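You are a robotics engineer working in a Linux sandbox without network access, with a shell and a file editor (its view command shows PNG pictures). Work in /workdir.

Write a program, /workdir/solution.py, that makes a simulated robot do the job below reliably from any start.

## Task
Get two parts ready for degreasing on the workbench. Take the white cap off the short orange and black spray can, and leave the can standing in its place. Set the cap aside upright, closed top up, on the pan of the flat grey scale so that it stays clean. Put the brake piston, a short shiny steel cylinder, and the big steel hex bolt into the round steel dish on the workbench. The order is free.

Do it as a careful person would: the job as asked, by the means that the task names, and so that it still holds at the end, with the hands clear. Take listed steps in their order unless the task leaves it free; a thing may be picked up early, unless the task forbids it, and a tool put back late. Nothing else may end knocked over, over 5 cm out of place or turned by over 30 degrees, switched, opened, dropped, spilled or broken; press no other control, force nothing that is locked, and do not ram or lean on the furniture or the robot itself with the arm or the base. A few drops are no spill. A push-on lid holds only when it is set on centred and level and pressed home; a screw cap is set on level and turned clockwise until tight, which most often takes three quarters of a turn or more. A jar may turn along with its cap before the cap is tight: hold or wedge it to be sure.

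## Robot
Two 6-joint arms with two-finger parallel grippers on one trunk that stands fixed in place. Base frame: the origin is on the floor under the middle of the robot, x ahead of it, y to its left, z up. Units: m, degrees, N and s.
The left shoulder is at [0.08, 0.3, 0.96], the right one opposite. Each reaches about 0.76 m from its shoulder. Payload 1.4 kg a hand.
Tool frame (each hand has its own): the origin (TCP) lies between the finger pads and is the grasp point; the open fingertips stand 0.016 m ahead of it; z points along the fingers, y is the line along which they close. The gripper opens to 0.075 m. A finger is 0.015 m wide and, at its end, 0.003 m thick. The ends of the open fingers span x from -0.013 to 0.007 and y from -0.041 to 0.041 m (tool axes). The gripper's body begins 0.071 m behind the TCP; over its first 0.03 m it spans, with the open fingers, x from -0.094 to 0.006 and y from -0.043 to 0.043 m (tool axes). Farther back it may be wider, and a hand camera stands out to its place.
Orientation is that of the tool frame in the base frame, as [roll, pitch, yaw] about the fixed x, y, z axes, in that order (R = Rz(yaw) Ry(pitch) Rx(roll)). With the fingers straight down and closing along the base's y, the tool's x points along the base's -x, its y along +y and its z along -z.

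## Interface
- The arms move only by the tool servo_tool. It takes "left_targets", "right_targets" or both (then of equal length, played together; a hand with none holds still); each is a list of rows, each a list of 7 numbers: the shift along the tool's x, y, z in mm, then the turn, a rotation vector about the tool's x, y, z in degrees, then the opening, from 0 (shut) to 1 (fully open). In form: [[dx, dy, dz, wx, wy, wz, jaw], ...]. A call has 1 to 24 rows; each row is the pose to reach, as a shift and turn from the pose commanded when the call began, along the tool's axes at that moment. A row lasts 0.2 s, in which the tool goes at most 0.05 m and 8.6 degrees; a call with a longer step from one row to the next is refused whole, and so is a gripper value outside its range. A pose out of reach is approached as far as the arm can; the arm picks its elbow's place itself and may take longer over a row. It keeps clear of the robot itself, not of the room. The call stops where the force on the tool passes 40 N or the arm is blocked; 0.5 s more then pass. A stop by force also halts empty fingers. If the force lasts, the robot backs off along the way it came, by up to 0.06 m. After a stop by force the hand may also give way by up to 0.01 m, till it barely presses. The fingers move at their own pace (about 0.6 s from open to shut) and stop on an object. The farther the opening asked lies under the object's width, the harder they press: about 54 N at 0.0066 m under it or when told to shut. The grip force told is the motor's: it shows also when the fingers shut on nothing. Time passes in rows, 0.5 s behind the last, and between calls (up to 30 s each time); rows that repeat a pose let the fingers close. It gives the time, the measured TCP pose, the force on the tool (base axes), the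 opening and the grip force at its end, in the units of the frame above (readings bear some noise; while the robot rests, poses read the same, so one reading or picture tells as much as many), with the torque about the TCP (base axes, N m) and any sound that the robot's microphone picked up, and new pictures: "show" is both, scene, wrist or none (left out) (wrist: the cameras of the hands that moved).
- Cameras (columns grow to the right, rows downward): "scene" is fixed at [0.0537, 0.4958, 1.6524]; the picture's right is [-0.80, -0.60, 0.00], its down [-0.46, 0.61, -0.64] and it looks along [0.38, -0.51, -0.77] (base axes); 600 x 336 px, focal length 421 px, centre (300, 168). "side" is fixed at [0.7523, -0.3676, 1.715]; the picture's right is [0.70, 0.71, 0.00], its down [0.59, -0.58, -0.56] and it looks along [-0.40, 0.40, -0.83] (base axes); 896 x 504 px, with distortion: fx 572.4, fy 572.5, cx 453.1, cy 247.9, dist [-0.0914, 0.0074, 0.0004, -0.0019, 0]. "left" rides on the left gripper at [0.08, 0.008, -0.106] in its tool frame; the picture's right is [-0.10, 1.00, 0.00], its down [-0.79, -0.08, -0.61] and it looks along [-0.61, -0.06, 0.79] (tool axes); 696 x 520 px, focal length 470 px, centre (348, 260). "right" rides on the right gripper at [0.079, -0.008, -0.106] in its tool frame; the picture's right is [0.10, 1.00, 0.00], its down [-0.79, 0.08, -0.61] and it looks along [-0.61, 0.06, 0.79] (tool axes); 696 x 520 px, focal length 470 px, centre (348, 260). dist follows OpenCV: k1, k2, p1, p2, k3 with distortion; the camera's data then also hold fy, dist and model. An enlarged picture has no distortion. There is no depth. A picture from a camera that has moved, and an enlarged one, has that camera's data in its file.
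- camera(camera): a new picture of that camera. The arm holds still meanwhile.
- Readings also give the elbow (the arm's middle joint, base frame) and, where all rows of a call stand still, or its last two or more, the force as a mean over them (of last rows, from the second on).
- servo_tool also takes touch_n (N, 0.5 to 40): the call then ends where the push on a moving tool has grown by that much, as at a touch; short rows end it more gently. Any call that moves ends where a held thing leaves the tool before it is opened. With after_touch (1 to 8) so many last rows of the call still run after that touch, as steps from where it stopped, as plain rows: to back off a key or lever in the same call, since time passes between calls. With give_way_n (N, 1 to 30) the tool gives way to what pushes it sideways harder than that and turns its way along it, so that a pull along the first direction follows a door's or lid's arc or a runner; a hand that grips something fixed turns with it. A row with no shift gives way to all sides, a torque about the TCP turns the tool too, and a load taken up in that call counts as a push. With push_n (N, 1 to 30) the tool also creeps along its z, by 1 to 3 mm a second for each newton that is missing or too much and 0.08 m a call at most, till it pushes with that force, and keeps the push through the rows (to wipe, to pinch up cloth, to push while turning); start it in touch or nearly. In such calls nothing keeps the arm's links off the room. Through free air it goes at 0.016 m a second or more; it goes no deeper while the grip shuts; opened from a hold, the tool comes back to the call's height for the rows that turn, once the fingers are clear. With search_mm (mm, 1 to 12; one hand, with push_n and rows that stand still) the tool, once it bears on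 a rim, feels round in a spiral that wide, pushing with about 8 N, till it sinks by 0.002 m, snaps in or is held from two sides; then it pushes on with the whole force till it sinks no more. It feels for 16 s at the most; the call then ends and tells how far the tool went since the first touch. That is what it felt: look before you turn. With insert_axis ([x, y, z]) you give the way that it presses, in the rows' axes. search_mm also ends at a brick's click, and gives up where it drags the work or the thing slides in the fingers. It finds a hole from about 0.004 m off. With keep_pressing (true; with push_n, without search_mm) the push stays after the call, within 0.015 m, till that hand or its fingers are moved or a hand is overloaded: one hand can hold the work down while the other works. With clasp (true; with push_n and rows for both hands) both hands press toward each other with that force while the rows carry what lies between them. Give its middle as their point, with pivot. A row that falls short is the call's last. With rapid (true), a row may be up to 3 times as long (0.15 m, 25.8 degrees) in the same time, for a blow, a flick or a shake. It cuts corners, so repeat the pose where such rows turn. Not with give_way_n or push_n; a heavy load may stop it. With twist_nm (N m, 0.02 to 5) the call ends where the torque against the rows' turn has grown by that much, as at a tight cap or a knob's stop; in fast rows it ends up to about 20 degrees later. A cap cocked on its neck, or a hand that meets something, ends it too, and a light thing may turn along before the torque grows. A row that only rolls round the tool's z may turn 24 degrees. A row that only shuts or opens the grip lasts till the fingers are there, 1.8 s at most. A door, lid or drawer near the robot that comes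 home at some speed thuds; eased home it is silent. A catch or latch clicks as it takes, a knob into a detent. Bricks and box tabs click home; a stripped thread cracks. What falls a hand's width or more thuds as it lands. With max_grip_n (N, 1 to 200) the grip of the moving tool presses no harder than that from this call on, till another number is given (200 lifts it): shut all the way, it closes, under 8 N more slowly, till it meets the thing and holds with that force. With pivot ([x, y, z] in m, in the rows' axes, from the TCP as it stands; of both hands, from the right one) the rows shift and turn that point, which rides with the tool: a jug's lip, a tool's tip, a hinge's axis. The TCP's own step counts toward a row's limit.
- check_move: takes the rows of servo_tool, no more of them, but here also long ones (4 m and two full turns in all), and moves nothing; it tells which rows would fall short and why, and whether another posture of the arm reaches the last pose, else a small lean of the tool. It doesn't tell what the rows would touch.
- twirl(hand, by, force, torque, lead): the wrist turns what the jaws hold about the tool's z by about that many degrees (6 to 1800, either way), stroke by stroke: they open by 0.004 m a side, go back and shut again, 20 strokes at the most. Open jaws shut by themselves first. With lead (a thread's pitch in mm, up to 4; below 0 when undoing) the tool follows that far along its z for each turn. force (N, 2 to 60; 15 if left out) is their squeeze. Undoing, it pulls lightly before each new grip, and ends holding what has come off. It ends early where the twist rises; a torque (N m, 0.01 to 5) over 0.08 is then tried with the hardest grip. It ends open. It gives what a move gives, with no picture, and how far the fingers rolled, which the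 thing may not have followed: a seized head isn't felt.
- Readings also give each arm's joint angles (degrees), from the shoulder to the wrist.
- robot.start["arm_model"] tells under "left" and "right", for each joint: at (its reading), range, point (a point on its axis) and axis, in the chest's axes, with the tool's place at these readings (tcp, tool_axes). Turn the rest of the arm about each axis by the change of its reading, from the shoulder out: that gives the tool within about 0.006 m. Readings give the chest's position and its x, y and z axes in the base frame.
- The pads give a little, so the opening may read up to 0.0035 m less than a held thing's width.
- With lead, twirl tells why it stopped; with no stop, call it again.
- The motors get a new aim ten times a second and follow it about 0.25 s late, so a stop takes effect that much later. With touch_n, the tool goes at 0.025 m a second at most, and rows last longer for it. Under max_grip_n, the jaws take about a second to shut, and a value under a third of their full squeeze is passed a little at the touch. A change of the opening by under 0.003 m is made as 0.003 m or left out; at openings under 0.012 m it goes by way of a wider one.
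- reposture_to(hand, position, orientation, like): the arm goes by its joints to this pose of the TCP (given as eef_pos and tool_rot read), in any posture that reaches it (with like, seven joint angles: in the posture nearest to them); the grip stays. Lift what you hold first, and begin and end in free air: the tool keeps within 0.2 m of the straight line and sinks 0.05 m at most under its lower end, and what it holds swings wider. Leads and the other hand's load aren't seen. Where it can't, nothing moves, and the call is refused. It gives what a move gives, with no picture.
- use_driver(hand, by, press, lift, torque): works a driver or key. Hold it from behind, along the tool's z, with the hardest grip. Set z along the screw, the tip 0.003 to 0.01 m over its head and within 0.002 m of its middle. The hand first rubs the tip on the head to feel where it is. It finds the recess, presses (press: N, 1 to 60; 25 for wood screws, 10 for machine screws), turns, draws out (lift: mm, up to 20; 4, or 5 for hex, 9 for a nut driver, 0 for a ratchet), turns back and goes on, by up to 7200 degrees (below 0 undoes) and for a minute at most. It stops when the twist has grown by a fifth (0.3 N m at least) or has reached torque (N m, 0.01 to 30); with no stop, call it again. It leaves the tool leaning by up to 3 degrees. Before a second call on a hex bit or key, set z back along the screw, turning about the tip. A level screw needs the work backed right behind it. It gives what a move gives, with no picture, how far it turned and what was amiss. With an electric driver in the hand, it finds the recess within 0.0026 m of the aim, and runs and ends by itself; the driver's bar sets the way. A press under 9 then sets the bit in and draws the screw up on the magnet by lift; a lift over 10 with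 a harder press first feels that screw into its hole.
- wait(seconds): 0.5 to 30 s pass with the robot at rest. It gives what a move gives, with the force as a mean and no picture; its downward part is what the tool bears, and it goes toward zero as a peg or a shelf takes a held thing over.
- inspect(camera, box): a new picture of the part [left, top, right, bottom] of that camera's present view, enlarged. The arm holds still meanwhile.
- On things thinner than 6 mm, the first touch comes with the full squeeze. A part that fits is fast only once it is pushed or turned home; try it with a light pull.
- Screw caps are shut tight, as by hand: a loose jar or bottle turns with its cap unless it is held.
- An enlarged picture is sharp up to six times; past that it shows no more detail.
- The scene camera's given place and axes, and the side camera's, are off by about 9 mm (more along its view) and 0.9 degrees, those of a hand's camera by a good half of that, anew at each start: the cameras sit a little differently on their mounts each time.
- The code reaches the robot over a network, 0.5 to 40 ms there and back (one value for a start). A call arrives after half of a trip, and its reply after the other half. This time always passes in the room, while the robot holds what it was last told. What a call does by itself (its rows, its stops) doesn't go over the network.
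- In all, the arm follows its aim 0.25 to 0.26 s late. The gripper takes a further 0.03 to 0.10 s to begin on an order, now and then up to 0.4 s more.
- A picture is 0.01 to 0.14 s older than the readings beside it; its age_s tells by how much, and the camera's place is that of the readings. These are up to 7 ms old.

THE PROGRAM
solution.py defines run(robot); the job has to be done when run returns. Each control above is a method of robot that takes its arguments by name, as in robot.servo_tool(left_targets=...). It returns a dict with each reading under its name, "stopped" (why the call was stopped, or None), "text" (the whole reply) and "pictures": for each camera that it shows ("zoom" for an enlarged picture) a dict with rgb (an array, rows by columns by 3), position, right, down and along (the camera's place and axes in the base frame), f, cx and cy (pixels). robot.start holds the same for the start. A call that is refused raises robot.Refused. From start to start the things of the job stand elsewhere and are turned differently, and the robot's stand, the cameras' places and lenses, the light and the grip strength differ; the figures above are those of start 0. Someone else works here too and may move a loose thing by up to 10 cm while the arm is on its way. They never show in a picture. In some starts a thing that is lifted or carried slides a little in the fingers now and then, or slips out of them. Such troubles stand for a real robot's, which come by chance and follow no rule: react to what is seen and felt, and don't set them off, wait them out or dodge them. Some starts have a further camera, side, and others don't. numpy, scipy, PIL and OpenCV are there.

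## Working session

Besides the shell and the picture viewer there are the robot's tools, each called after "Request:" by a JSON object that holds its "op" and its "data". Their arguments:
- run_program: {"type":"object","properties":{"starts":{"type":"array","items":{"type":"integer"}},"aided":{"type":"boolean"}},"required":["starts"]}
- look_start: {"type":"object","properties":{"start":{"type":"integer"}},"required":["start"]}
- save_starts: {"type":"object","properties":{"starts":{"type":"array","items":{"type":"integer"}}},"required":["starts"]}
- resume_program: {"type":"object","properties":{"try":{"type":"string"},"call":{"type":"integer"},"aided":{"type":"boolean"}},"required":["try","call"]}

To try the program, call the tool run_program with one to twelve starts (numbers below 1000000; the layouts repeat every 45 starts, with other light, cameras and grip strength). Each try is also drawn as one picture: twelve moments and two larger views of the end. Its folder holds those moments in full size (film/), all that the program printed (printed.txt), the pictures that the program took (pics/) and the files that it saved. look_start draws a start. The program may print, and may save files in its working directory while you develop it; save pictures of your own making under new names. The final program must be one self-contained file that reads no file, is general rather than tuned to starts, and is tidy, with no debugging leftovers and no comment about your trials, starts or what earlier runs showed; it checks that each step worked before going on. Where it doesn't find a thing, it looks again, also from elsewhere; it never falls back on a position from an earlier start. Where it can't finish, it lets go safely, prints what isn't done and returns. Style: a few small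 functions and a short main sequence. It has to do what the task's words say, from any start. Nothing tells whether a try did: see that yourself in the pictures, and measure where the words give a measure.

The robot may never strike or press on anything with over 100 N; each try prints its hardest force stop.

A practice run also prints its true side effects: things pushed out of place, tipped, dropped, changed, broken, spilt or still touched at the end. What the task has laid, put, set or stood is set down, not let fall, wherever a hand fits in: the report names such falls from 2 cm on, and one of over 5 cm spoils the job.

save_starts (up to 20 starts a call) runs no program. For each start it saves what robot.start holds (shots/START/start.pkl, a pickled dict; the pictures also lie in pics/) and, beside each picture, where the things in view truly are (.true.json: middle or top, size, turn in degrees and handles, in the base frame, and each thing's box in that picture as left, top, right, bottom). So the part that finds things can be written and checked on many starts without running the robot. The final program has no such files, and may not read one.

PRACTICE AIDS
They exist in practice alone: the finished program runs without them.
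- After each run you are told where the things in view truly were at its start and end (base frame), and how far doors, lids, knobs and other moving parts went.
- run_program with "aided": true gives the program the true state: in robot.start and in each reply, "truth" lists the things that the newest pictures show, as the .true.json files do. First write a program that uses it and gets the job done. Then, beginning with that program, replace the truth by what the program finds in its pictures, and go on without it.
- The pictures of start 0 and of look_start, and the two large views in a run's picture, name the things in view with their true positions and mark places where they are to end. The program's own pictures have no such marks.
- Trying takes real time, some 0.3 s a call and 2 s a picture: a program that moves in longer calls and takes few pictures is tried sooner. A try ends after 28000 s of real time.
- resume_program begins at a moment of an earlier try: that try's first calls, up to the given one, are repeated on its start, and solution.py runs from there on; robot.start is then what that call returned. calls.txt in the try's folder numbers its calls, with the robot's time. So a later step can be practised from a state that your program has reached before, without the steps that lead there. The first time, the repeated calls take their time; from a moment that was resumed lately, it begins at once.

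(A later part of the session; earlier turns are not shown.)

```bash
cd /workdir/dev; cat src/e_shop.py src/f_job.py
```

```text
# ---------------------------------------------------------------- the bench

PARK = (0.16, -10, 1.04, -10, 25)
TOUR = [(0.27, 20, 1.02, 20, 10), (0.28, 45, 1.04, 50, 15), (0.30, 35, 1.06, 10, 20), (0.30, 0, 1.06, 25, 20),
        (0.22, 25, 1.04, 25, 25)]
CAP_SEAT, PAN_HEIGHT, DISH_FLOOR = 0.13, 0.033, 0.014


def places_round(centre, reach, z=BENCH):
    offsets = grid(*[np.arange(-reach, reach, 0.003)] * 2)
    offsets = offsets[np.linalg.norm(offsets, axis=1) < reach]
    return np.c_[centre[:2] + offsets, np.full(len(offsets), z)]


def apart(a, b):
    return np.linalg.norm(a[..., :2] - b[..., :2], axis=-1)


class Workshop:
    """Both arms, the cameras, and where the things on the bench were last seen."""

    def __init__(self, robot):
        readings = dict(robot.start)
        self.left, self.right = self.arms = Arm(robot, readings, "left", 1), Arm(robot, readings, "right", -1)
        self.eyes, self.spots = Eyes(robot, self.arms), {}

    def spot(self, name):
        if name not in self.spots:
            raise Trouble(f"the {name} is not to be found")
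        return self.spots[name]

    def stands_at(self, name, height):
        return name in self.spots and np.isclose(self.spots[name][2], BENCH + height)

    def arm_for(self, name):
        return self.left if name == "cap" else self.right

    def drums(self, names):
        return [drum for name, spot in self.spots.items() if name in names for drum in SHAPES[name].drums(spot)]

    def room(self, arm, poses, opening=None, touching=()):
        """Least distance of the arm from the things, the bench and the other arm.

        `touching` names the things that the hand is after; its fingers and load may then meet the bench.
        """
        balls, other = arm.balls(poses, opening), self.left if arm is self.right else self.right
        gaps = np.minimum(drum_gaps(balls, self.drums(set(SHAPES) - set(touching))), ball_gaps(balls, other.balls()))
        heights = (balls[..., 2] - balls[..., 3] - BENCH)[..., 2 * len(FINGER) + len(arm.load) if touching else 0:]
        return np.minimum(gaps.min(-1), heights.min(-1))

    def margins(self, arm, poses, opening, *touching):
        """How roomy and how easy to reach a series of poses is."""
        poses = np.array(poses)
        return [self.room(arm, poses, opening, touching).min(0) / 0.02, arm.slack(poses).min(0) / 0.04]

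    def travel(self, arm, goal, within=0.006):
        """Take the arm to the goal by a short way that keeps clear of everything known."""
        start, wanted = arm.pose(), 0.025 if len(arm.load) else 0.04

        def vias(up, back, goal_up, goal_back):
            angles = np.radians([arm.bearing(start[:3, 3]), arm.bearing(goal[:3, 3])])
            return np.array([shift(-b * np.cos(angle), -b * np.sin(angle), u) @ end
                             for end, angle, u, b in zip((start, goal), angles, (up, goal_up), (back, goal_back))])

        def path(first, second):
            return np.concatenate([arm.swing(start, first, 6), arm.swing(first, second, 14), arm.swing(second, goal, 6)], -3)

        def cost(*values):
            poses = path(*vias(*values))
            lengths = 0.003 + np.linalg.norm(np.gradient(poses[..., :3, 3], axis=-2), axis=-1)
            squeeze = 3 * np.maximum(1 - self.room(arm, poses) / wanted, 0)
            return (lengths * (1 + squeeze ** 3)).sum(-1) + 100 * np.maximum(-arm.slack(vias(*values)), 0).sum(0)

        tightest = min(wanted, *self.room(arm, np.array([start, goal]))) - 0.002
        if self.room(arm, arm.way(start, goal, 30)).min() > tightest:
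            return arm.reach(goal, within=within)
        stops = vias(*minimise(cost, *[(0, 0.16), (0, 0.22)] * 2, count=160))
        if self.room(arm, path(*stops)).min() < min(0.008, tightest - 0.003):
            raise Trouble(f"there is no clear way for the {arm.name} hand")
        arm.reach(*stops, goal, within=within)

    def park(self, arm):
        if apart(arm.pose()[:3, 3], arm.polar(*PARK)[:3, 3]) > 0.02:
            self.travel(arm, arm.polar(*PARK), within=0.02)

    def tour(self, arm):
        """The hand's pictures of the bench from a few sides; they also calibrate the arm."""
        shots = []
        for pose in (arm.polar(*values) for values in TOUR):
            if self.room(arm, pose) > 0.03:
                self.travel(arm, pose, within=0.02)
                shots.append(arm.shot())
        self.park(arm)
        if not self.eyes.samples[arm]:
            arm.mount = camera_mount([shot[0] for shot in shots], arm.mount)
        for shot in shots:
            self.eyes.register(arm, shot)
        return [(arm, shot) for shot in shots]

    def haunts(self, name):
        """The sets of places where a thing may be, the likeliest first."""
        if name == "cap":
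            if "can" in self.spots:
                yield places_round(self.spots["can"], 0.01, BENCH + CAP_SEAT)
            if "scale" in self.spots:
                yield places_round(self.spots["scale"], 0.08, BENCH + PAN_HEIGHT)
        if name in ("piston", "bolt") and "dish" in self.spots:
            yield places_round(self.spots["dish"], 0.046, BENCH + DISH_FLOOR)
        bench = places_round(np.array([0.4, 0.0]), 0.6)
        bench = bench[(bench[:, 0] > 0.27) & (np.hypot(bench[:, 0] - 0.06, abs(bench[:, 1]) - 0.3) < 0.8)]
        yield bench[drum_gaps(np.c_[bench, 0 * bench[:, 0]], self.drums({"can", "tall can", "scale", "dish"})) > 0]

    def survey(self):
        """Find all the things afresh."""
        for arm in self.arms:
            self.park(arm)
        whole = self.eyes.whole()
        shots = self.tour(self.left) + self.tour(self.right)
        views = [self.eyes.view(whole)] + [arm.view(*shot) for arm, shot in shots[::-1]]
        self.spots = {name: spot for name, spot in self.spots.items() if self.stands_at(name, DISH_FLOOR)}
        for name, shape in SHAPES.items():
            if name in self.spots:
                continue
            score, spot = max((shape.search(views, places) for places in self.haunts(name)), key=lambda match: match[0])
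            if score > shape.least:
                self.spots[name] = spot
            if name in ("cap", "piston"):
                for view in views:
                    view.hide_drums(self.drums({"can", "tall can", "cap", "piston"}))

    def look(self, name, arm=None):
        """Look at a thing again and follow it if it was moved; returns whether it was seen."""
        shape, spot, views = SHAPES[name], self.spot(name), []
        if arm:
            shot = arm.shot()
            self.eyes.register(arm, shot)
            views.append(arm.view(*shot))
        views.append(self.eyes.close_up(spot[:3]))
        views[-1].hide_drums(self.drums({"can", "tall can"} - {name}))
        score, spot = shape.refine(views, spot, reach=0.012)
        seen = score > 0.7 * shape.least
        if not seen and shape.sight(views, spot) > 0.25:
            score, spot = shape.search(views, places_round(spot, 0.13, spot[2]))
            seen = score > shape.least
        if seen:
            self.spots[name] = spot
        return seen

    def glance(self):
        """Check where the things stand that a passing arm could hit."""
        for name in ("can", "dish"):
            if name in self.spots:
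                self.look(name)


# ---------------------------------------------------------------- picking up and setting down

HOLDERS = {"piston": "dish", "bolt": "dish", "cap": "scale"}
FLOORS = {"dish": DISH_FLOOR, "scale": PAN_HEIGHT}
LOADS = {"piston": chains(([0, 0, 15, 19], [0, 0, 15, 19], 1)), "bolt": chains(([-26, 0, 8, 9], [26, 0, 8, 9], 5)),
         "cap": np.c_[arc(0.024, 0.02, 8, 360)[:, :3], np.full(8, 0.014)]}
RESTING = (-80, 80), (-0.04, 0.04), (-0.04, 0.04)


def grip_for(name, spot, heading, tilt):
    """Pose for gripping the thing, its width in that grip, and the margin by which the grip suits it."""
    if name != "bolt":
        height, width = (0.021, 0.034) if name == "piston" else (0.031, 0.066)
        return aim(spot[:3] + [0, 0, height], heading, tilt), width + 0 * tilt, 1 + 0 * tilt
    skew = abs((heading - np.degrees(spot[3]) + 90) % 180 - 90)
    by_ends = skew > 60
    along = np.multiply.outer(np.where(by_ends, 0, 0.004), [np.cos(spot[3]), np.sin(spot[3]), 0])
    pose = aim(spot[:3] + along + [0, 0, 0.008], heading, tilt) @ shift(0, 0, -0.01)
    return pose, np.where(by_ends, 0.06, 0.01), np.where(by_ends, 0.4 - (90 - skew) / 20, 1.1 - skew / 38)


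def opening_for(width, spare=0.03):
    return np.minimum(width + spare, FULL_OPENING)


def rest_pose(arm, floor, height, tilt, swing, x, y):
    """Pose that rests a load, held at that height above its foot, x and y from a point on a floor."""
    return aim(floor + np.stack(np.broadcast_arrays(x, y, height), -1), arm.bearing(floor) + swing, tilt)


def floor_for(shop, name):
    return shop.spot(HOLDERS[name])[:3] + [0, 0, FLOORS[HOLDERS[name]]]


def rest_margins(shop, name, width, *values):
    """The cap goes to the middle of the pan; the piston leaves the middle of the dish to the bolt."""
    arm, floor, opening = shop.arm_for(name), floor_for(shop, name), opening_for(width, 0.014)
    pose = rest_pose(arm, floor, *values)
    poses, off = np.array([pose, raised(pose, 0.02), raised(pose, 0.045)]), apart(pose[..., :3, 3], floor)
    room, slack = shop.margins(arm, poses, opening, name, *["dish"] * (name != "cap"))
    if name == "cap":
        return [2 * room, slack, 1 - off / 0.08]
    wall = drum_gaps(arm.balls(poses, opening), DISH_WALL + np.r_[floor[:2], BENCH, BENCH, 0, 0]).min((0, -1))
    return [1.5 * room + 0.3, wall / 0.013 + 0.3, slack,
            np.minimum(off / 0.03, (0.044 - off) / 0.01) if name == "piston" else (0.04 - off) / 0.02]


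def plan_pick(shop, name):
    """Heading and tilt of a grip from which the thing can be set where it belongs, or None."""
    arm, spot = shop.arm_for(name), shop.spot(name)

    def margins(heading, tilt, *where):
        pose, width, suits = grip_for(name, spot, heading, tilt)
        way_in = [raised(pose, 0.03 * part, 0.045 * part) for part in (0, 0.5, 1)]
        return [suits, 1 - tilt / 200, *shop.margins(arm, way_in, opening_for(width), name),
                *rest_margins(shop, name, width, pose[..., 2, 3] - spot[2], tilt, *where)]

    values, least = plan(margins, arm.bearing(spot) + np.array([-100, 100]), (0, 56), *RESTING, count=4000)
    return values[:2] if least > 0.12 else None


def draw_nearer(shop, name):
    """Drag a thing that lies too far away toward the arm, behind the shut fingers."""
    arm, spot = shop.arm_for(name), shop.spots[name]
    outward = np.r_[spot[:2] - arm.base[:2], 0] / apart(spot, arm.base)

    def poses(heading, tilt, roll):
        on = aim(spot[:3] + 0.012 * outward + [0, 0, 0.009], heading, tilt, roll) @ shift(0, 0, -0.016)
        return raised(on, 0.025, 0.045), on, shift(*-0.07 * outward) @ on

    def margins(heading, tilt, roll):
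        return [1 - tilt / 120, *shop.margins(arm, poses(heading, tilt, roll), 0.0, name)]

    values, least = plan(margins, arm.bearing(spot) + np.array([-40, 40]), (20, 75), (-100, 100))
    if least < 0:
        raise Trouble(f"the {name} is out of reach")
    above, on, _ = poses(*values)
    arm.grip(0.0)
    shop.travel(arm, above)
    if shop.look(name, arm) and apart(shop.spots[name], spot) < 0.008:
        arm.reach(raised(on, 0.018), pace=0.5, within=0.004)
        arm.lower(on)
        arm.move(shift(*-0.07 * outward) @ arm.pose(), pace=0.2)
        arm.reach(raised(arm.pose(), 0.04, 0.04), pace=0.5)


def approach(shop, name):
    """Bring the open fingers over the thing, wherever it is by then; returns the pose for gripping it."""
    arm = shop.arm_for(name)
    for _ in range(6):
        shop.glance()
        before, grip = shop.spot(name), plan_pick(shop, name)
        if grip is None:
            draw_nearer(shop, name)
        else:
            pose, width, _ = grip_for(name, before, *grip)
            arm.grip(opening_for(width))
            shop.travel(arm, raised(pose, 0.03, 0.045))
        if not shop.look(name, arm):
            raise Trouble(f"the {name} is no longer in sight")
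        now = shop.spots[name]
        if grip is not None and apart(now, before) < 0.01 and np.cos(now[3] - before[3]) > 0.97:
            return grip_for(name, now, *grip)[0]
    raise Trouble(f"the {name} cannot be gripped where it lies")


def take(shop, name, pose):
    """Note that the thing now rides in the hand, which gripped it in this pose."""
    arm, floor = shop.arm_for(name), shop.spots.pop(name)[2]
    heading = np.arctan2(pose[1, 1], pose[0, 1]) + np.pi / 2 * (arm.width() < 0.04)
    foot = shift(*place(pose, np.array([[0, 0, 0.01 * (name == "bolt")]]))[0, :2], floor) @ turn(2, heading)
    arm.load = np.c_[place(np.linalg.solve(pose, foot), LOADS[name][:, :3]), LOADS[name][:, 3]]
    arm.grasp = pose[2, 3] - floor, np.degrees(np.arccos(-pose[2, 2]))


def pick_up(shop, name):
    arm, pose = shop.arm_for(name), approach(shop, name)
    arm.reach(raised(pose, 0.012, 0.008), pace=0.5, within=(0.005, 0.002, 0.005))
    arm.lower(raised(pose, -0.003) if name == "bolt" else raised(pose, 0.002))
    arm.grip(0.0, max_grip_n=45 if name == "cap" else 200)
    if not arm.holds():
        raise Trouble(f"the fingers shut beside the {name}")
    take(shop, name, arm.pose())
    arm.reach(raised(arm.pose(), 0.045, 0.01), pace=0.5, within=0.012)


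def set_down(arm, pose):
    """Lower the load to the pose, let go of it and lift the hand clear."""
    arm.lower(pose)
    if not arm.holds():
        raise Trouble("the load has left the fingers")
    arm.load = NO_LOAD
    arm.grip(opening_for(arm.width(), 0.014))
    arm.reach(raised(arm.pose(), 0.06), pace=0.3, within=0.012)


def deliver(shop, name):
    """Carry the load to its holder, wherever that is by then, and set it down there."""
    arm = shop.arm_for(name)
    shop.glance()
    for _ in range(4):
        floor = floor_for(shop, name)
        where, least = plan(lambda *where: rest_margins(shop, name, arm.width(), *arm.grasp, *where), *RESTING)
        if least < -0.3:
            break
        shop.travel(arm, raised(rest_pose(arm, floor, *arm.grasp, *where), 0.045))
        if not shop.look(HOLDERS[name], arm):
            break
        if apart(floor_for(shop, name), floor) < 0.01:
            pose = rest_pose(arm, floor_for(shop, name), *arm.grasp, *where)
            arm.reach(raised(pose, 0.015), pace=0.5, within=0.004)
            set_down(arm, pose)
            shop.spots[name] = np.r_[pose[:2, 3], floor[2], np.arctan2(pose[1, 1], pose[0, 1]) - np.pi / 2]
            return
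    raise Trouble(f"the {HOLDERS[name]} is out of sight or reach")


def put_away(shop, arm):
    """Set the load down on a free patch of the bench."""
    floor = np.array([0.42, 0.1 * arm.side, BENCH])

    def margins(*where):
        pose = rest_pose(arm, floor, *arm.grasp, *where)
        return shop.margins(arm, [pose, raised(pose, 0.045)], opening_for(arm.width(), 0.014), "bench")

    pose = rest_pose(arm, floor, *arm.grasp, *plan(margins, (-60, 60), (-0.07, 0.15), (-0.15, 0.15))[0])
    shop.travel(arm, raised(pose, 0.045))
    set_down(arm, pose)


# ---------------------------------------------------------------- the cap

def round_can(can, heading, tilt, height=CAP_SEAT + 0.032):
    """Pose for gripping the can, or the cap on it, from the side."""
    return aim(can[:3] + np.multiply.outer(height, [0, 0, 1]), heading, tilt) @ shift(0, 0, -0.005)


def backed(pose, part, rise=0.0):
    """A pose on the way out from a grip round the can: back, up, and with the fingers dipping."""
    return raised(pose, rise * part, 0.07 * part) @ turn(1, 5 * rise * part)


def spun(pose, angle):
    """The pose turned about the vertical through it."""
    centre = shift(*np.moveaxis(pose[..., :3, 3], -1, 0))
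    return centre @ turn(2, np.radians(angle)) @ np.linalg.inv(centre) @ pose


def plan_pull(shop):
    """Grips on the can and the cap that keep clear of each other, and the rise of the way to the first."""
    left, right, can = shop.left, shop.right, shop.spot("can")
    column = [(*can[:2], BENCH, BENCH + 0.24, -1, 0.033)]

    def margins(heading, tilt, height, cap_heading, cap_tilt, rise):
        hold, pull = round_can(can, heading, tilt, height), round_can(can, cap_heading, cap_tilt)
        holds = [backed(hold, part, rise) for part in (0, 0.15, 0.3, 0.5, 0.75, 1)]
        pulls = [pull, spun(pull, 6), backed(pull, 1), raised(pull, 0.06)]
        holding = right.balls(hold, 0.066)
        between = ball_gaps(left.balls(np.array(pulls[:2]), FULL_OPENING), holding).min((0, -1))
        palm = drum_gaps(holding[..., 2 * len(FINGER):, :], column).min(-1)
        return [between / 0.012 + 0.2, palm / 0.01 + 0.2, *shop.margins(right, holds, FULL_OPENING, "can", "cap"),
                *shop.margins(left, pulls, FULL_OPENING, "can", "cap")]

    values, least = plan(margins, right.bearing(can) + np.array([-45, 70]), (60, 92), (0.065, 0.102),
                         left.bearing(can) + np.array([-70, 45]), (35, 66), (0.01, 0.07), count=4000)
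    if least < 0:
        raise Trouble("the hands cannot both get at the can")
    return values[:3], values[3:5], values[5]


def close_in(shop, arm, grip, rise=0.0):
    """Bring the open fingers round the can in steps, each after a look with that hand."""
    can = shop.spots["can"]
    shop.travel(arm, backed(round_can(can, *grip), 1, rise))
    for part in (0.65, 0.3, 0.0, 0.0):
        score, can = CAPPED_CAN.refine([arm.view(*arm.shot())], can, reach=0.012, rise=0.008)
        if score < 0.3:
            raise Trouble("the can has been moved")
        arm.reach(backed(round_can(can, *grip), part, rise), pace=0.3, within=(0.003, 0.001, 0.003))


def back_out(arm, rise=0.0):
    arm.grip(FULL_OPENING)
    arm.move(backed(arm.pose(), 1, rise), pace=0.25)


def work_off(shop):
    """Draw the gripped cap up while turning it to and fro, until it comes away from the can."""
    left, right = shop.arms
    gripped, gap = left.pose(), left.pose()[2, 3] - right.pose()[2, 3]
    for angle in (12, -12) * 4:
        left.move(spun(raised(left.pose(), 0.025), angle), pace=0.25)
        if not left.holds():
            break
        if left.pose()[2, 3] - right.pose()[2, 3] > gap + 0.02:
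            take(shop, "cap", gripped)
            return left.reach(raised(gripped, 0.06), pace=0.3, within=0.012)
    raise Trouble("the cap does not come off")


def uncap(shop):
    """Hold the can on the bench with the right hand and take its cap off with the left."""
    left, right = shop.arms
    shop.glance()
    hold, pull, rise = plan_pull(shop)
    right.grip(FULL_OPENING)
    held = None
    try:
        close_in(shop, right, hold, rise)
        if right.grip(0.0, max_grip_n=200) < 0.06:
            raise Trouble("the fingers shut beside the can")
        held = right.pose()
        close_in(shop, left, pull)
        left.grip(0.0, max_grip_n=45)
        work_off(shop)
    finally:
        if not len(left.load) and apart(left.pose()[:3, 3], shop.spots["can"]) < 0.05:
            back_out(left)
        if held is not None:
            right.lower(raised(held, 0.001))
        back_out(right, rise)


# ---------------------------------------------------------------- the job

def undone(shop):
    return [name for name, holder in HOLDERS.items() if not shop.stands_at(name, FLOORS[holder])]


def fetch(shop, name):
    for arm in shop.arms:
        if arm is not shop.arm_for(name) or name == "cap":
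            shop.park(arm)
    if shop.stands_at(name, CAP_SEAT):
        uncap(shop)
    else:
        pick_up(shop, name)


def withdraw(shop):
    """After a trouble: set down whatever is still held, and open the hands clear of the things."""
    for arm in shop.arms:
        if len(arm.load) and arm.holds():
            put_away(shop, arm)
        arm.load = NO_LOAD
        if arm.pose()[2, 3] < BENCH + 0.08:
            arm.move(raised(arm.pose(), 0.05), pace=0.5)
        arm.grip(FULL_OPENING)


def run(robot):
    shop, tries = Workshop(robot), dict.fromkeys(HOLDERS, 0)
    for arm in shop.arms:
        arm.move(raised(arm.pose(), 0.05))
        arm.move(aim(arm.pose()[:3, 3] + [0, 0, 0.04], 0, 15), arm.polar(*PARK))
    for _ in range(6):
        try:
            withdraw(shop)
            shop.survey()
            for name in sorted(undone(shop), key=lambda name: tries[name] // 2):
                tries[name] += 1
                fetch(shop, name)
                deliver(shop, name)
            break
        except (Trouble, robot.Refused) as trouble:
            print(str(trouble)[-50:])
    shop.survey()
```

```bash
cd /workdir/dev; cat src/z_dev.py; cat n.sh; cat show.py; cat x_base.py; cat t_plan.py; cat common.py; cat replay.py; ./mk.sh z_dev.py; ls /workdir /workdir/runs | tail -50
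```

```text
# ---- development only
import pickle, time, builtins, traceback
LOG=[]; NOTES=[]; TRUE={}
TN={'lid':'cap','brake piston':'piston','M10 hex bolt':'bolt','steel parts dish':'dish','scale pan':'scale','brake cleaner can':'tall can','small capped brake cleaner can':'can'}
def fmt(x):
    if isinstance(x,(np.ndarray,np.floating,float)): return str(np.round(np.float64(x),4).tolist())
    if isinstance(x,(tuple,list)): return '('+' '.join(fmt(y) for y in x)+')'
    if isinstance(x,Arm): return x.name
    if isinstance(x,(Workshop,Shape)) or callable(x): return ''
    return str(x)
def note(*a): NOTES.append(' '.join(fmt(x) for x in a))
def truths(r):
    for t in r.get('truth') or []:
        if t['name'] in TN:
            n=TN[t['name']]; c=np.array(t.get('centre') or t['top']); 
            if n not in TRUE or np.linalg.norm(TRUE[n][0]-c)>.002 or abs(TRUE[n][1]-t.get('tilt',0))>2: note('      TRUE',n,c,'yaw',t['yaw'],'tilt',t.get('tilt')); TRUE[n]=c,t.get('tilt',0)
class Rec:
    def __init__(s,robot): s.r=robot; s.start=robot.start; s.Refused=robot.Refused; truths(s.start)
    def __getattr__(s,name):
        def f(**kw):
            r=getattr(s.r,name)(**kw); LOG.append(((name,kw),r))
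            if name=='servo_tool':
                h='left' if 'left_targets' in kw else 'right'
                extra=[l for l in r['text'].split('\n') if not any(k in l for k in('eef_pos','tool_rot','_force','mean force','torque:','grip_width','joint angles','elbow','chest','time_s','joints allow','stopped'))]
                note('   #%d'%len(LOG),r['time_s'],h[0],len(kw[h+'_targets']),'r',str(np.round(kw[h+'_targets'][-1],1).tolist()).replace(' ',''),{k:v for k,v in kw.items() if 'targets' not in k} or '','->',r[h+'_eef_pos'],'F',r[h+'_force'],'w',r[h+'_grip_width'],(r['stopped'] or '')[:110],extra or '')
            truths(r); return r
        return f
def traced(owner,name,show=lambda a,r:r,enter=False):
    get=(lambda:owner[name]) if isinstance(owner,dict) else (lambda:getattr(owner,name))
    if isinstance(owner,dict) and name not in owner or not isinstance(owner,dict) and not hasattr(owner,name): return
    old=get()
    def new(*a,**k):
        t=time.process_time()
        if enter: note('>>',name,*[x for x in a if not isinstance(x,np.ndarray) or x.size<8])
        try: r=old(*a,**k)
        except Trouble as e:
            if not getattr(e,'told',0): note('!! TROUBLE in',name,e); e.told=1
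            raise
        if not enter:
            out=show(a,r)
            if out is not NotImplemented: note(name,out,'[%d %.1fs]'%(len(LOG),time.process_time()-t))
        return r
    owner.__setitem__(name,new) if isinstance(owner,dict) else setattr(owner,name,new)
def sname(s): return [k for k,v in SHAPES.items() if v is s][0] if s in SHAPES.values() else '?'
def caller(n=3):
    import sys; return sys._getframe(n).f_code.co_name
traced(Shape,'search',lambda a,r:(sname(a[0]),len(a[1]),r))
traced(Shape,'refine',lambda a,r:NotImplemented if caller()=='search' else (sname(a[0]),r,'moved',(r[1]-a[2])*1000//.1/10,'sight',a[0].sight(a[1],r[1])))
traced(globals(),'plan',lambda a,r:(caller(),r[0],np.round(a[0](*r[0]),2)))
traced(globals(),'minimise',lambda a,r:(caller(),r) if caller()=='travel' else NotImplemented)
traced(Eyes,'adjust',lambda a,r:NotImplemented)
traced(Workshop,'tour',lambda a,r:(a[1].name,len(a[0].eyes.samples[a[1]]),np.degrees(a[1].error[:6]).round(1)))
for n in('fetch','deliver','put_away','draw_nearer','set_down','close_in','work_off','back_out'): traced(globals(),n,enter=True)
for n in('survey','travel'): traced(Workshop,n,enter=True)
_run=run
def run(robot):
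    t=time.process_time()
    try: _run(Rec(robot))
    except Exception: note(traceback.format_exc()); raise
    finally:
        note('cpu',time.process_time()-t,'calls',len(LOG))
        for (n,k),r in LOG:
            for p in r.get('pictures',{}).values(): p['rgb']=cv2.imencode('.jpg',p['rgb'],[1,97])[1]
        pickle.dump((robot.start,LOG),open('log.pkl','wb')); open('notes.txt','w').write('\n'.join(NOTES)+'\n')
#!/bin/bash
# n.sh run from to
sed -n "$2,$3p" /workdir/runs/$1/notes.txt | grep -v "^>> travel" | sed 's/stopped in row/STOP row/; s/the force on the tool changed by as much.*/touch/; s/; the commanded pose.*//; s/, /,/g' | cut -c1-${4:-190}
from common import *
import sys
run=sys.argv[1]; idx=[int(a) for a in sys.argv[2].split(',')]; f=float(sys.argv[3]) if len(sys.argv)>3 else .6
s,P=pics(run); ims=[]
for i,k,p,r in P:
    if i in idx: im=small(p['rgb'],f).copy(); cv2.putText(im,f'{i} {k}',(3,14),0,.5,(255,255,0)); ims.append(im)
sheet(ims,min(len(ims),int(1700/(696*f))),'a.png')
import numpy as np
from scipy.spatial.transform import Rotation as Ro
OUT=[]
def Rm(r,h): return Ro.from_euler('xyz',r[h+'_tool_rot'],degrees=True).as_matrix()
def tr(r):
    return ' '.join('%s %s t%s'%(t['name'][:5],t.get('centre'),t.get('tilt')) for t in r.get('truth') or [] if t['name'] in('lid','small capped brake cleaner can'))
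def show(tag,r):
    extra=[l for l in r['text'].split('\n') if not any(k in l for k in('eef_pos','tool_rot','_force','mean force','torque:','grip_width','joint angles','elbow','chest','time_s','joints allow','stops so far'))]
    OUT.append('%s L %s %s F %s T %s%.0s R %s F %s | %s %s'%(tag,r['left_eef_pos'],r['left_tool_rot'],r['left_force'],r['left_wrist_torque'],r['left_joint angles'],r['right_eef_pos'],r['right_force'],tr(r),extra or ''))
    open('x.txt','w').write('\n'.join(OUT).replace(', ',',')+'\n')
def rows(R,shift,rot=(0,0,0),n=3,hold=2,jaw=0):
    a=np.r_[R.T@np.array(shift,float),R.T@np.array(rot,float)]
    return [[*map(float,a*min(1,(k+1)/n)),jaw] for k in range(n+hold)]
from replay import *
g=module(*sorted(f for f in os.listdir('src') if f[0]<'x')); globals().update({k:v for k,v in g.items() if not k.startswith('__')})
TN={'brake piston':'piston','M10 hex bolt':'bolt','steel parts dish':'dish','scale pan':'scale','lid':'can'}
np.set_printoptions(suppress=True,linewidth=220,precision=2)
LAST=[]; p0=plan
def plan2(m,*r,**k):
    v,l=p0(m,*r,**k); LAST[:]=[v,np.minimum(np.array(m(*v),float),.99)]; return v,l
g['plan']=plan2
class R: pass
def mk(s):
    r=R(); r.start=load(s); shop=Workshop(r); T=truth(s)
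    for a in shop.arms: setp(a,a.polar(*PARK))
    for n,k in TN.items(): c=T[n].get('centre') or T[n]['top']; shop.spots[k]=np.r_[c[:2],BENCH,np.radians(T[n]['yaw'])*(k=='bolt')]
    shop.spots['tall can']=shop.spots['scale']+[.15,.015,0,0]; return shop
def setp(a,p): a.readings[a.name+'_eef_pos']=p[:3,3]; a.readings[a.name+'_tool_rot']=Rotation.from_matrix(p[:3,:3]).as_euler('xyz',degrees=True)
M=lambda:''.join('%d'%(m*10) if m>=0 else '-' for m in LAST[1])
if __name__=='__main__':
  for s in range(int(sys.argv[1]),30,2):
    try: shop=mk(s)
    except KeyError as e: print(s,e); continue
    arm=shop.right; row='%2d'%s; shop.spots['cap']=shop.spots['can']+[0,0,CAP_SEAT,0]
    def put(name,pose,w):
        arm=shop.arm_for(name); arm.readings[arm.name+'_grip_width']=w; take(shop,name,pose)
        wh,_=plan2(lambda *wh:rest_margins(shop,name,w,*arm.grasp,*wh),*RESTING); p=rest_pose(arm,floor_for(shop,name),*arm.grasp,*wh)
        shop.spots[name]=np.r_[p[:2,3],floor_for(shop,name)[2],0]; arm.load=NO_LOAD; return f' put {wh[0]:.0f} {M()}'
    for name in('piston','bolt'):
        if len(sys.argv)>2: del shop.spots[name]; continue
        sp=shop.spots[name]; gr=plan_pick(shop,name); v=LAST[0]; row+=f' | {name[0]} {"DRAG " if gr is None else ""}h{v[0]-arm.bearing(sp):.0f} t{v[1]:.0f} {M()}'
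        pose,w,_=grip_for(name,sp,*v[:2]); row+=(' ends' if w>.04 else '')+put(name,pose,w)
    try: plan_pull(shop)
    except Trouble: row+=' NOPULL'
    v=LAST[0]; c=shop.spots['can']; row+=f' | R {v[0]-arm.bearing(c):.0f} t{v[1]:.0f} z{v[2]*1000:.0f} r{v[5]*1000:.0f} L {v[3]-shop.left.bearing(c):.0f} t{v[4]:.0f} {M()}'
    row+=put('cap',round_can(c,*v[3:5]),.065)
    print(row,flush=True)
import pickle, json, glob, os, numpy as np, cv2
def load(s):
    return pickle.load(open(f'/workdir/shots/{s}/start.pkl','rb'))
def truth(s):
    T={}
    for f in glob.glob(f'/workdir/shots/{s}/pics/*.true.json'):
        for t in json.load(open(f))['things']: T.setdefault(t['name'],t)
    return T
def starts():
    return sorted(int(x) for x in os.listdir('/workdir/shots'))
def sheet(ims,cols,name):
    h=max(i.shape[0] for i in ims); w=max(i.shape[1] for i in ims)
    rows=(len(ims)+cols-1)//cols
    S=np.zeros((rows*h,cols*w,3),np.uint8)
    for k,i in enumerate(ims):
        S[k//cols*h:k//cols*h+i.shape[0],k%cols*w:k%cols*w+i.shape[1]]=i
    cv2.imwrite(name,S[...,::-1])
def log(run):
    s,L=pickle.load(open(f'/workdir/runs/{run}/log.pkl','rb'))
    for _,r in L:
        for p in r.get('pictures',{}).values():
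            if p['rgb'].ndim<3: p['rgb']=cv2.imdecode(p['rgb'],1)
    return s,L
def pics(run):
    s,L=log(run); out=[]
    for i,(t,r) in enumerate(L):
        for k,p in r.get('pictures',{}).items(): out.append((i+1,k,p,r))
    return s,out
def small(im,f): return cv2.resize(im,None,fx=f,fy=f,interpolation=cv2.INTER_AREA)
import sys,time,pickle,numpy as np
from common import *
def module(*files):
    g={'__name__':'sol','note':lambda *a:None,'time':time}
    exec(compile(''.join(open('/workdir/dev/src/'+f).read() for f in files),'sol','exec'),g); return g
class Replay:
    Refused=Exception
    def __init__(s,run): s.start,s.L=log(run); s.i=0
    def __getattr__(s,name):
        def f(**kw):
            (n,k),r=s.L[s.i]; assert n==name,(n,name,s.i); s.i+=1; return r
        return f
pics
runs
shots
solution.py
start0

/workdir/runs:
003_start0
004_start0
004_start1
004_start3
004_start6
006_start21
006_start6
007_start10
007_start13
007_start14
007_start17
007_start18
007_start2
007_start20
007_start23
007_start29
007_start5
007_start7
007_start8
008_start2
009_start2
010_start2
011_start2
012_start0
012_start2
013_start0
014_start0
014_start1
015_start1
015_start2
015_start3
015_start4
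015_start5
015_start6
015_start7
015_start8
016_start1
017_start1
018_start1
019_start1
020_start1
021_start1
022_start1
```

Request:
{"op": "run_program", "data": {"starts": [1,2,3,7], "aided": true}}

```text
start 1: the program ran to its end; ended at 328 s after 219 calls; force stops 0; side effects: none; picture: runs/023_start1/film.png
truly, at the start (base frame, m): small capped brake cleaner can middle [0.601, -0.002, 0.931], turned -83.0 degrees; lid middle [0.601, -0.002, 1.003], turned -83.0 degrees; scale pan top [0.52, 0.2, 0.883], turned -90.0 degrees; brake piston middle [0.401, -0.083, 0.865], turned -83.0 degrees; steel parts dish middle [0.46, -0.225, 0.871], turned -90.0 degrees; M10 hex bolt middle [0.663, -0.135, 0.858], turned -124.0 degrees; scale tare key middle [0.42, 0.147, 0.879], slid to -0.0 (shut 0.0, open 0.002); parts scale middle [0.495, 0.2, 0.866], turned -90.0 degrees; sponge middle [0.68, -0.355, 0.866]; brake cleaner can middle [0.67, 0.215, 0.996], turned -90.0 degrees; left workbench drawer middle [0.675, 0.239, 0.724], slid to 0.0 (shut 0.0, open 0.685); middle workbench drawer middle [0.675, -0.2, 0.724], slid to 0.0 (shut 0.0, open 0.685); copper paste tin middle [0.675, 0.11, 0.863], turned -90.0 degrees
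truly, at the end (base frame, m): small capped brake cleaner can middle [0.592, -0.002, 0.931], turned -82.0 degrees; lid middle [0.515, 0.202, 0.906], turned -102.0 degrees; scale pan top [0.52, 0.2, 0.883], turned -90.0 degrees; brake piston middle [0.43, -0.225, 0.879], turned -142.0 degrees; steel parts dish middle [0.46, -0.225, 0.871], turned -90.0 degrees; M10 hex bolt middle [0.48, -0.219, 0.872], turned -97.0 degrees; scale tare key middle [0.42, 0.147, 0.879], slid to -0.0 (shut 0.0, open 0.002); parts scale middle [0.495, 0.2, 0.866], turned -90.0 degrees
truly, parts that move: scale tare key slides from 0 (shut) to 2 (open) mm: -0 at the start, -0 to -0 on the way, -0 at the end; left workbench drawer slides from 0 (shut) to 685 (open) mm: 0 at the start, 0 to 0 on the way, 0 at the end; middle workbench drawer slides from 0 (shut) to 685 (open) mm: 0 at the start, 0 to 0 on the way, 0 at the end; bench can spray button slides from 0 (shut) to 3 (open) mm: -0 at the start, -0 to -0 on the way, -0 at the end; bronze bush slides from 0 (shut) to 26 (open) mm: 0 at the start, 0 to 0 on the way, 0 at the end
e tool; the commanded pose is now the measured one

start 2: the program ran to its end; ended at 274 s after 182 calls; force stops 0; side effects: none; picture: runs/023_start2/film.png
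truly, at the start (base frame, m): small capped brake cleaner can middle [0.534, 0.021, 0.931], turned 42.0 degrees; lid middle [0.534, 0.021, 1.003], turned 42.0 degrees; scale pan top [0.52, 0.3, 0.883], turned -90.0 degrees; brake piston middle [0.423, 0.042, 0.865], turned 134.0 degrees; steel parts dish middle [0.508, -0.222, 0.871], turned -58.0 degrees; M10 hex bolt middle [0.662, -0.007, 0.858], turned -128.0 degrees; scale tare key middle [0.42, 0.247, 0.879], slid to -0.0 (shut 0.0, open 0.002); parts scale middle [0.495, 0.3, 0.866], turned -90.0 degrees; sponge middle [0.68, -0.255, 0.866]; brake disc middle [0.72, -0.42, 0.852], turned -90.0 degrees; middle workbench drawer middle [0.675, -0.1, 0.724], slid to 0.0 (shut 0.0, open 0.685); brake cleaner can middle [0.67, 0.315, 0.996], turned -90.0 degrees; copper paste tin middle [0.675, 0.21, 0.863], turned -90.0 degrees; wire brush middle [0.775, -0.16, 0.87], turned -90.0 degrees; left workbench drawer middle [0.675, 0.339, 0.724], slid to 0.0 (shut 0.0, open 0.685); measuring jug middle [0.68, -0.62, 0.922], turned -90.0 degrees
truly, at the end (base frame, m): small capped brake cleaner can middle [0.529, 0.017, 0.931], turned 50.0 degrees; lid middle [0.513, 0.303, 0.906], turned 61.0 degrees; scale pan top [0.52, 0.3, 0.883], turned -90.0 degrees; brake piston middle [0.487, -0.2, 0.879], turned 33.0 degrees; steel parts dish middle [0.508, -0.222, 0.871], turned -57.0 degrees; M10 hex bolt middle [0.528, -0.231, 0.872], turned -153.0 degrees; scale tare key middle [0.42, 0.247, 0.879], slid to -0.0 (shut 0.0, open 0.002); parts scale middle [0.495, 0.3, 0.866], turned -90.0 degrees
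truly, parts that move: scale tare key slides from 0 (shut) to 2 (open) mm: -0 at the start, -0 to -0 on the way, -0 at the end; middle workbench drawer slides from 0 (shut) to 685 (open) mm: 0 at the start, 0 to 0 on the way, 0 at the end; left workbench drawer slides from 0 (shut) to 685 (open) mm: 0 at the start, 0 to 0 on the way, 0 at the end; bench can spray button slides from 0 (shut) to 3 (open) mm: -0 at the start, -0 to -0 on the way, -0 at the end; right workbench drawer slides from 0 (shut) to 685 (open) mm: 0 at the start, 0 to 0 on the way, 0 at the end

start 3: the program ran to its end; ended at 254 s after 172 calls; force stops 0; side effects: none; picture: runs/023_start3/film.png
truly, at the start (base frame, m): small capped brake cleaner can middle [0.6, -0.024, 0.931], turned 122.0 degrees; lid middle [0.6, -0.024, 1.003], turned 122.0 degrees; scale pan top [0.52, 0.25, 0.883], turned -90.0 degrees; brake piston middle [0.394, 0.023, 0.865], turned 83.0 degrees; steel parts dish middle [0.52, -0.265, 0.871], turned -1.0 degrees; M10 hex bolt middle [0.649, -0.207, 0.858], turned -84.0 degrees; scale tare key middle [0.42, 0.197, 0.879], slid to -0.0 (shut 0.0, open 0.002); parts scale middle [0.495, 0.25, 0.866], turned -90.0 degrees; sponge middle [0.68, -0.305, 0.866]; middle workbench drawer middle [0.675, -0.15, 0.724], slid to 0.0 (shut 0.0, open 0.685); brake disc middle [0.72, -0.47, 0.852], turned -90.0 degrees; brake cleaner can middle [0.67, 0.265, 0.996], turned -90.0 degrees; wire brush middle [0.775, -0.21, 0.87], turned -90.0 degrees; copper paste tin middle [0.675, 0.16, 0.863], turned -90.0 degrees; left workbench drawer middle [0.675, 0.289, 0.724], slid to 0.0 (shut 0.0, open 0.685)
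truly, at the end (base frame, m): small capped brake cleaner can middle [0.592, -0.015, 0.931], turned 124.0 degrees; lid middle [0.513, 0.247, 0.906], turned 95.0 degrees; scale pan top [0.52, 0.25, 0.883], turned -90.0 degrees; brake piston middle [0.487, -0.269, 0.879], turned 50.0 degrees; steel parts dish middle [0.52, -0.265, 0.871], turned -1.0 degrees; M10 hex bolt middle [0.527, -0.263, 0.872], turned -88.0 degrees; scale tare key middle [0.42, 0.197, 0.879], slid to -0.0 (shut 0.0, open 0.002); parts scale middle [0.495, 0.25, 0.866], turned -90.0 degrees
truly, parts that move: scale tare key slides from 0 (shut) to 2 (open) mm: -0 at the start, -0 to -0 on the way, -0 at the end; middle workbench drawer slides from 0 (shut) to 685 (open) mm: 0 at the start, 0 to 0 on the way, 0 at the end; left workbench drawer slides from 0 (shut) to 685 (open) mm: 0 at the start, 0 to 0 on the way, 0 at the end; bench can spray button slides from 0 (shut) to 3 (open) mm: -0 at the start, -0 to -0 on the way, -0 at the end; right workbench drawer slides from 0 (shut) to 685 (open) mm: 0 at the start, 0 to 0 on the way, 0 at the end; bath timer dial turns from 0 (shut) to 90 (open) degrees: 0 at the start, 0 to 0 on the way, 0 at the end

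start 7: the program ran to its end; ended at 351 s after 217 calls; force stops 0; side effects: none; picture: runs/023_start7/film.png
truly, at the start (base frame, m): small capped brake cleaner can middle [0.474, 0.077, 0.931], turned -166.0 degrees; lid middle [0.474, 0.077, 1.003], turned -166.0 degrees; scale pan top [0.57, 0.25, 0.883], turned -90.0 degrees; brake piston middle [0.581, -0.06, 0.865], turned 103.0 degrees; steel parts dish middle [0.491, -0.298, 0.871], turned 31.0 degrees; M10 hex bolt middle [0.726, -0.071, 0.858], turned 107.0 degrees; scale tare key middle [0.47, 0.197, 0.879], slid to -0.0 (shut 0.0, open 0.002); parts scale middle [0.545, 0.25, 0.866], turned -90.0 degrees; brake cleaner can middle [0.72, 0.265, 0.996], turned -90.0 degrees; copper paste tin middle [0.725, 0.16, 0.863], turned -90.0 degrees; left workbench drawer middle [0.725, 0.289, 0.724], slid to 0.0 (shut 0.0, open 0.685); bench can spray button middle [0.72, 0.265, 1.153], slid to -0.0 (shut 0.0, open 0.003); sponge middle [0.73, -0.305, 0.866]; red workshop rag middle [0.8, 0.454, 0.855], its own corners [[0.67, 0.579, 0.853], [0.672, 0.332, 0.855], [0.929, 0.333, 0.853], [0.93, 0.58, 0.854]], 97% lying open; radiator cap middle [0.835, 0.23, 0.856], turned -90.0 degrees
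truly, at the end (base frame, m): small capped brake cleaner can middle [0.467, 0.071, 0.931], turned -149.0 degrees; lid middle [0.569, 0.25, 0.906], turned -141.0 degrees; scale pan top [0.57, 0.25, 0.883], turned -90.0 degrees; brake piston middle [0.511, -0.324, 0.879], turned 49.0 degrees; steel parts dish middle [0.491, -0.298, 0.871], turned 31.0 degrees; M10 hex bolt middle [0.488, -0.295, 0.872], turned 42.0 degrees; scale tare key middle [0.47, 0.197, 0.879], slid to -0.0 (shut 0.0, open 0.002); parts scale middle [0.545, 0.25, 0.866], turned -90.0 degrees
truly, parts that move: scale tare key slides from 0 (shut) to 2 (open) mm: -0 at the start, -0 to -0 on the way, -0 at the end; left workbench drawer slides from 0 (shut) to 685 (open) mm: 0 at the start, 0 to 0 on the way, 0 at the end; bench can spray button slides from 0 (shut) to 3 (open) mm: -0 at the start, -0 to -0 on the way, -0 at the end; middle workbench drawer slides from 0 (shut) to 685 (open) mm: 0 at the start, 0 to 0 on the way, 0 at the end; right workbench drawer slides from 0 (shut) to 685 (open) mm: 0 at the start, 0 to 0 on the way, 0 at the end; bronze bush slides from 0 (shut) to 26 (open) mm: 0 at the start, 0 to 0 on the way, 0 at the end
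the fingers shut beside the piston
```

```bash
cd /workdir/dev; grep -n "TROUBLE\|>> \(fetch\|deliver\|work_off\|survey\|draw\|put_away\)\|STOP\|stopped\|cpu" ../runs/023_start7/notes.txt | cut -c1-150; n=$(grep -n "work_off" ../runs/023_start7/notes.txt | head -1 | cut -d: -f1); ./n.sh 023_start7 $((n-32)) $((n+16)) 170
```

```text
14:>> survey 
54:>> fetch  piston
66:!! TROUBLE in fetch the fingers shut beside the piston
70:>> survey 
110:>> fetch  piston
125:>> deliver  piston
143:>> fetch  bolt
147:>> draw_nearer  bolt
183:>> deliver  bolt
202:>> fetch  cap
237:>> work_off 
251:>> deliver  cap
269:>> survey 
307:cpu 160.5677 calls 217
refine (can (0.6573 [0.4743,0.0805,0.85,0.0]) moved [0.0,1.7,0.0,0.0] sight 0.9401) [145 0.1s]
refine (dish (0.7818 [0.4969,-0.3018,0.85,0.0]) moved [2.4,-3.0,0.0,0.0] sight 1.0) [146 0.0s]
plan (plan_pull [93.6862,76.9694,0.0909,-82.8555,61.3942,0.0444] [1.01,1.29,0.98,1.04,4.85,1.0]) [146 10.0s]
   #147 260.7 r 2 r [0.0,0.0,0.0,0.0,0.0,0.0,1.0]  -> (0.2141 -0.3259 1.0462) F (0.6 0.6 0.8) w 0.0729  
>> close_in  right [93.6862,76.9694,0.0909] 0.0444
   #148 266.1 r 24 r [-174.7,372.7,128.5,-73.1,-30.1,-74.4,1.0]  -> (0.4736 0.0145 1.0084) F (-2.2 0.0 0.1) w 0.0729  
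refine (? (0.6282 [0.4772,0.0778,0.8483,0.0]) moved [2.9,-2.8,-1.7,0.0] sight 0.95) [149 0.2s]
   #150 267.9 r 5 r [13.7,-4.1,29.3,-0.2,-4.4,-0.3,1.0]  -> (0.4785 0.0368 0.9858) F (-4.9 -2.1 0.8) w 0.0729  
   #151 268.6 r 1 r [2.3,1.5,-0.5,-0.1,0.1,0.8,1.0]  -> (0.4774 0.0368 0.9843) F (1.2 0.3 1.6) w 0.0729  
refine (? (0.7362 [0.4777,0.0744,0.8483,0.0]) moved [0.5,-3.5,0.0,0.0] sight 1.0) [152 0.1s]
   #153 270.2 r 4 r [13.5,0.6,25.2,0.4,-4.2,0.3,1.0]  -> (0.4758 0.0541 0.9629) F (3.2 -0.4 0.8) w 0.0729  
refine (? (0.7581 [0.4782,0.0753,0.8516,0.0]) moved [0.5,0.8,3.3,0.0] sight 1.0) [154 0.2s]
   #155 271.8 r 4 r [7.9,-0.8,25.9,0.1,-3.7,-0.4,1.0]  -> (0.4748 0.0769 0.9497) F (2.3 -0.2 2.8) w 0.0729  
refine (? (0.7175 [0.4782,0.0722,0.8483,0.0]) moved [0.0,-3.2,-3.4,0.0] sight 0.7333) [156 0.2s]
   #157 272.8 r 1 r [5.6,-0.2,-2.1,-0.0,-0.1,0.1,1.0]  -> (0.4748 0.0745 0.943) F (3.7 1.4 0.7) w 0.0729  
   #158 274.4 r 2 r [0.0,0.0,0.0,0.0,0.0,0.0,0.0] {'max_grip_n': 200} -> (0.4744 0.0756 0.9427) F (-2.4 -2.2 0.5) w 0.0651  
      TRUE can [0.472,0.077,0.931] yaw -166.0 tilt 0
      TRUE cap [0.472,0.077,1.003] yaw -166.0 tilt 0
>> close_in  left [-82.8555,61.3942]
   #159 279.4 l 22 r [-181.7,-227.4,84.1,66.4,-24.2,68.1,1.0]  -> (0.4621 0.1492 1.0492) F (2.5 1.0 1.3) w 0.075  
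refine (? (0.7319 [0.4738,0.0736,0.8512,0.0]) moved [-0.6,-7.0,1.1,0.0] sight 0.8) [160 0.2s]
   #161 281.0 l 4 r [-5.4,-1.9,31.9,0.6,-0.1,0.3,1.0]  -> (0.4643 0.1176 1.0411) F (2.3 1.4 2.2) w 0.075  
refine (? (0.6635 [0.4743,0.0734,0.8512,0.0]) moved [0.5,-0.3,0.0,0.0] sight 0.7833) [162 0.2s]
   #163 282.6 l 4 r [2.8,1.2,24.7,-0.4,0.7,-0.2,1.0]  -> (0.4665 0.0966 1.0285) F (-1.5 1.5 0.2) w 0.075  
   #164 283.4 l 1 r [1.0,1.2,0.1,-0.1,0.1,-0.2,1.0]  -> (0.4681 0.0964 1.0277) F (2.5 1.6 2.6) w 0.075  
refine (? (0.55 [0.4748,0.0729,0.8517,0.0]) moved [0.5,-0.6,0.4,0.0] sight 0.8167) [165 0.2s]
   #166 284.8 l 3 r [0.4,0.2,20.6,0.4,0.1,-0.1,1.0]  -> (0.4703 0.0788 1.0203) F (-2.8 1.0 -0.6) w 0.075  
refine (? (0.6523 [0.4731,0.0792,0.8486,0.0]) moved [-1.7,6.2,-3.2,0.0] sight 0.7333) [167 0.2s]
   #168 286.0 l 2 r [7.7,-0.5,-2.8,0.1,-0.1,0.1,1.0]  -> (0.4693 0.0823 1.0139) F (1.1 -1.0 2.1) w 0.075  
   #169 287.3 l 2 r [0.0,0.0,0.0,0.0,0.0,0.0,0.0] {'max_grip_n': 45} -> (0.4701 0.0831 1.0137) F (0.9 -1.6 1.9) w 0.0645  
>> work_off 
   #170 290.1 l 11 r [-21.5,-0.5,-11.1,-10.4,-0.2,-5.6,0.0]  -> (0.4653 0.082 1.0154) F (-0.1 -0.5 -4.3) w 0.0645  
      TRUE can [0.464,0.077,0.932] yaw -164.0 tilt 2
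      TRUE cap [0.467,0.077,1.004] yaw -156.0 tilt 2
   #171 292.8 l 11 r [-22.2,-2.1,-12.9,10.2,0.6,5.9,0.0]  -> (0.4674 0.0832 1.0576) F (-5.7 -1.8 -3.3) w 0.0644  (heard: pop)
      TRUE can [0.464,0.079,0.932] yaw -164.0 tilt 1
      TRUE cap [0.469,0.077,1.047] yaw -165.0 tilt 1
   #172 294.0 l 3 r [-14.4,1.7,-7.5,0.1,-0.9,0.9,0.0]  -> (0.4699 0.0835 1.0748) F (-6.7 -1.3 -3.7) w 0.0644  
      TRUE cap [0.471,0.077,1.064] yaw -166.0 tilt 2
>> back_out right 0.0444
   #173 295.1 r 2 r [0.0,0.0,0.0,0.0,0.0,0.0,1.0]  -> (0.4704 0.0764 0.9425) F (-2.1 -0.9 0.8) w 0.075  
      TRUE can [0.462,0.08,0.931] yaw -164.0 tilt 0
   #174 298.5 r 14 r [-43.5,-1.3,-78.8,-0.4,12.5,0.1,1.0]  -> (0.4751 0.0104 0.9904) F (-1.6 1.0 -1.2) w 0.075  
      TRUE can [0.467,0.071,0.931] yaw -149.0 tilt 0
>> deliver  cap
refine (can (0.4438 [0.4671,0.0745,0.85,0.0]) moved [-7.2,-6.1,0.0,0.0] sight 0.5368) [175 0.1s]
refine (dish (0.7237 [0.4971,-0.3027,0.85,0.0]) moved [0.1,-1.0,0.0,0.0] sight 1.0) [176 0.1s]
```

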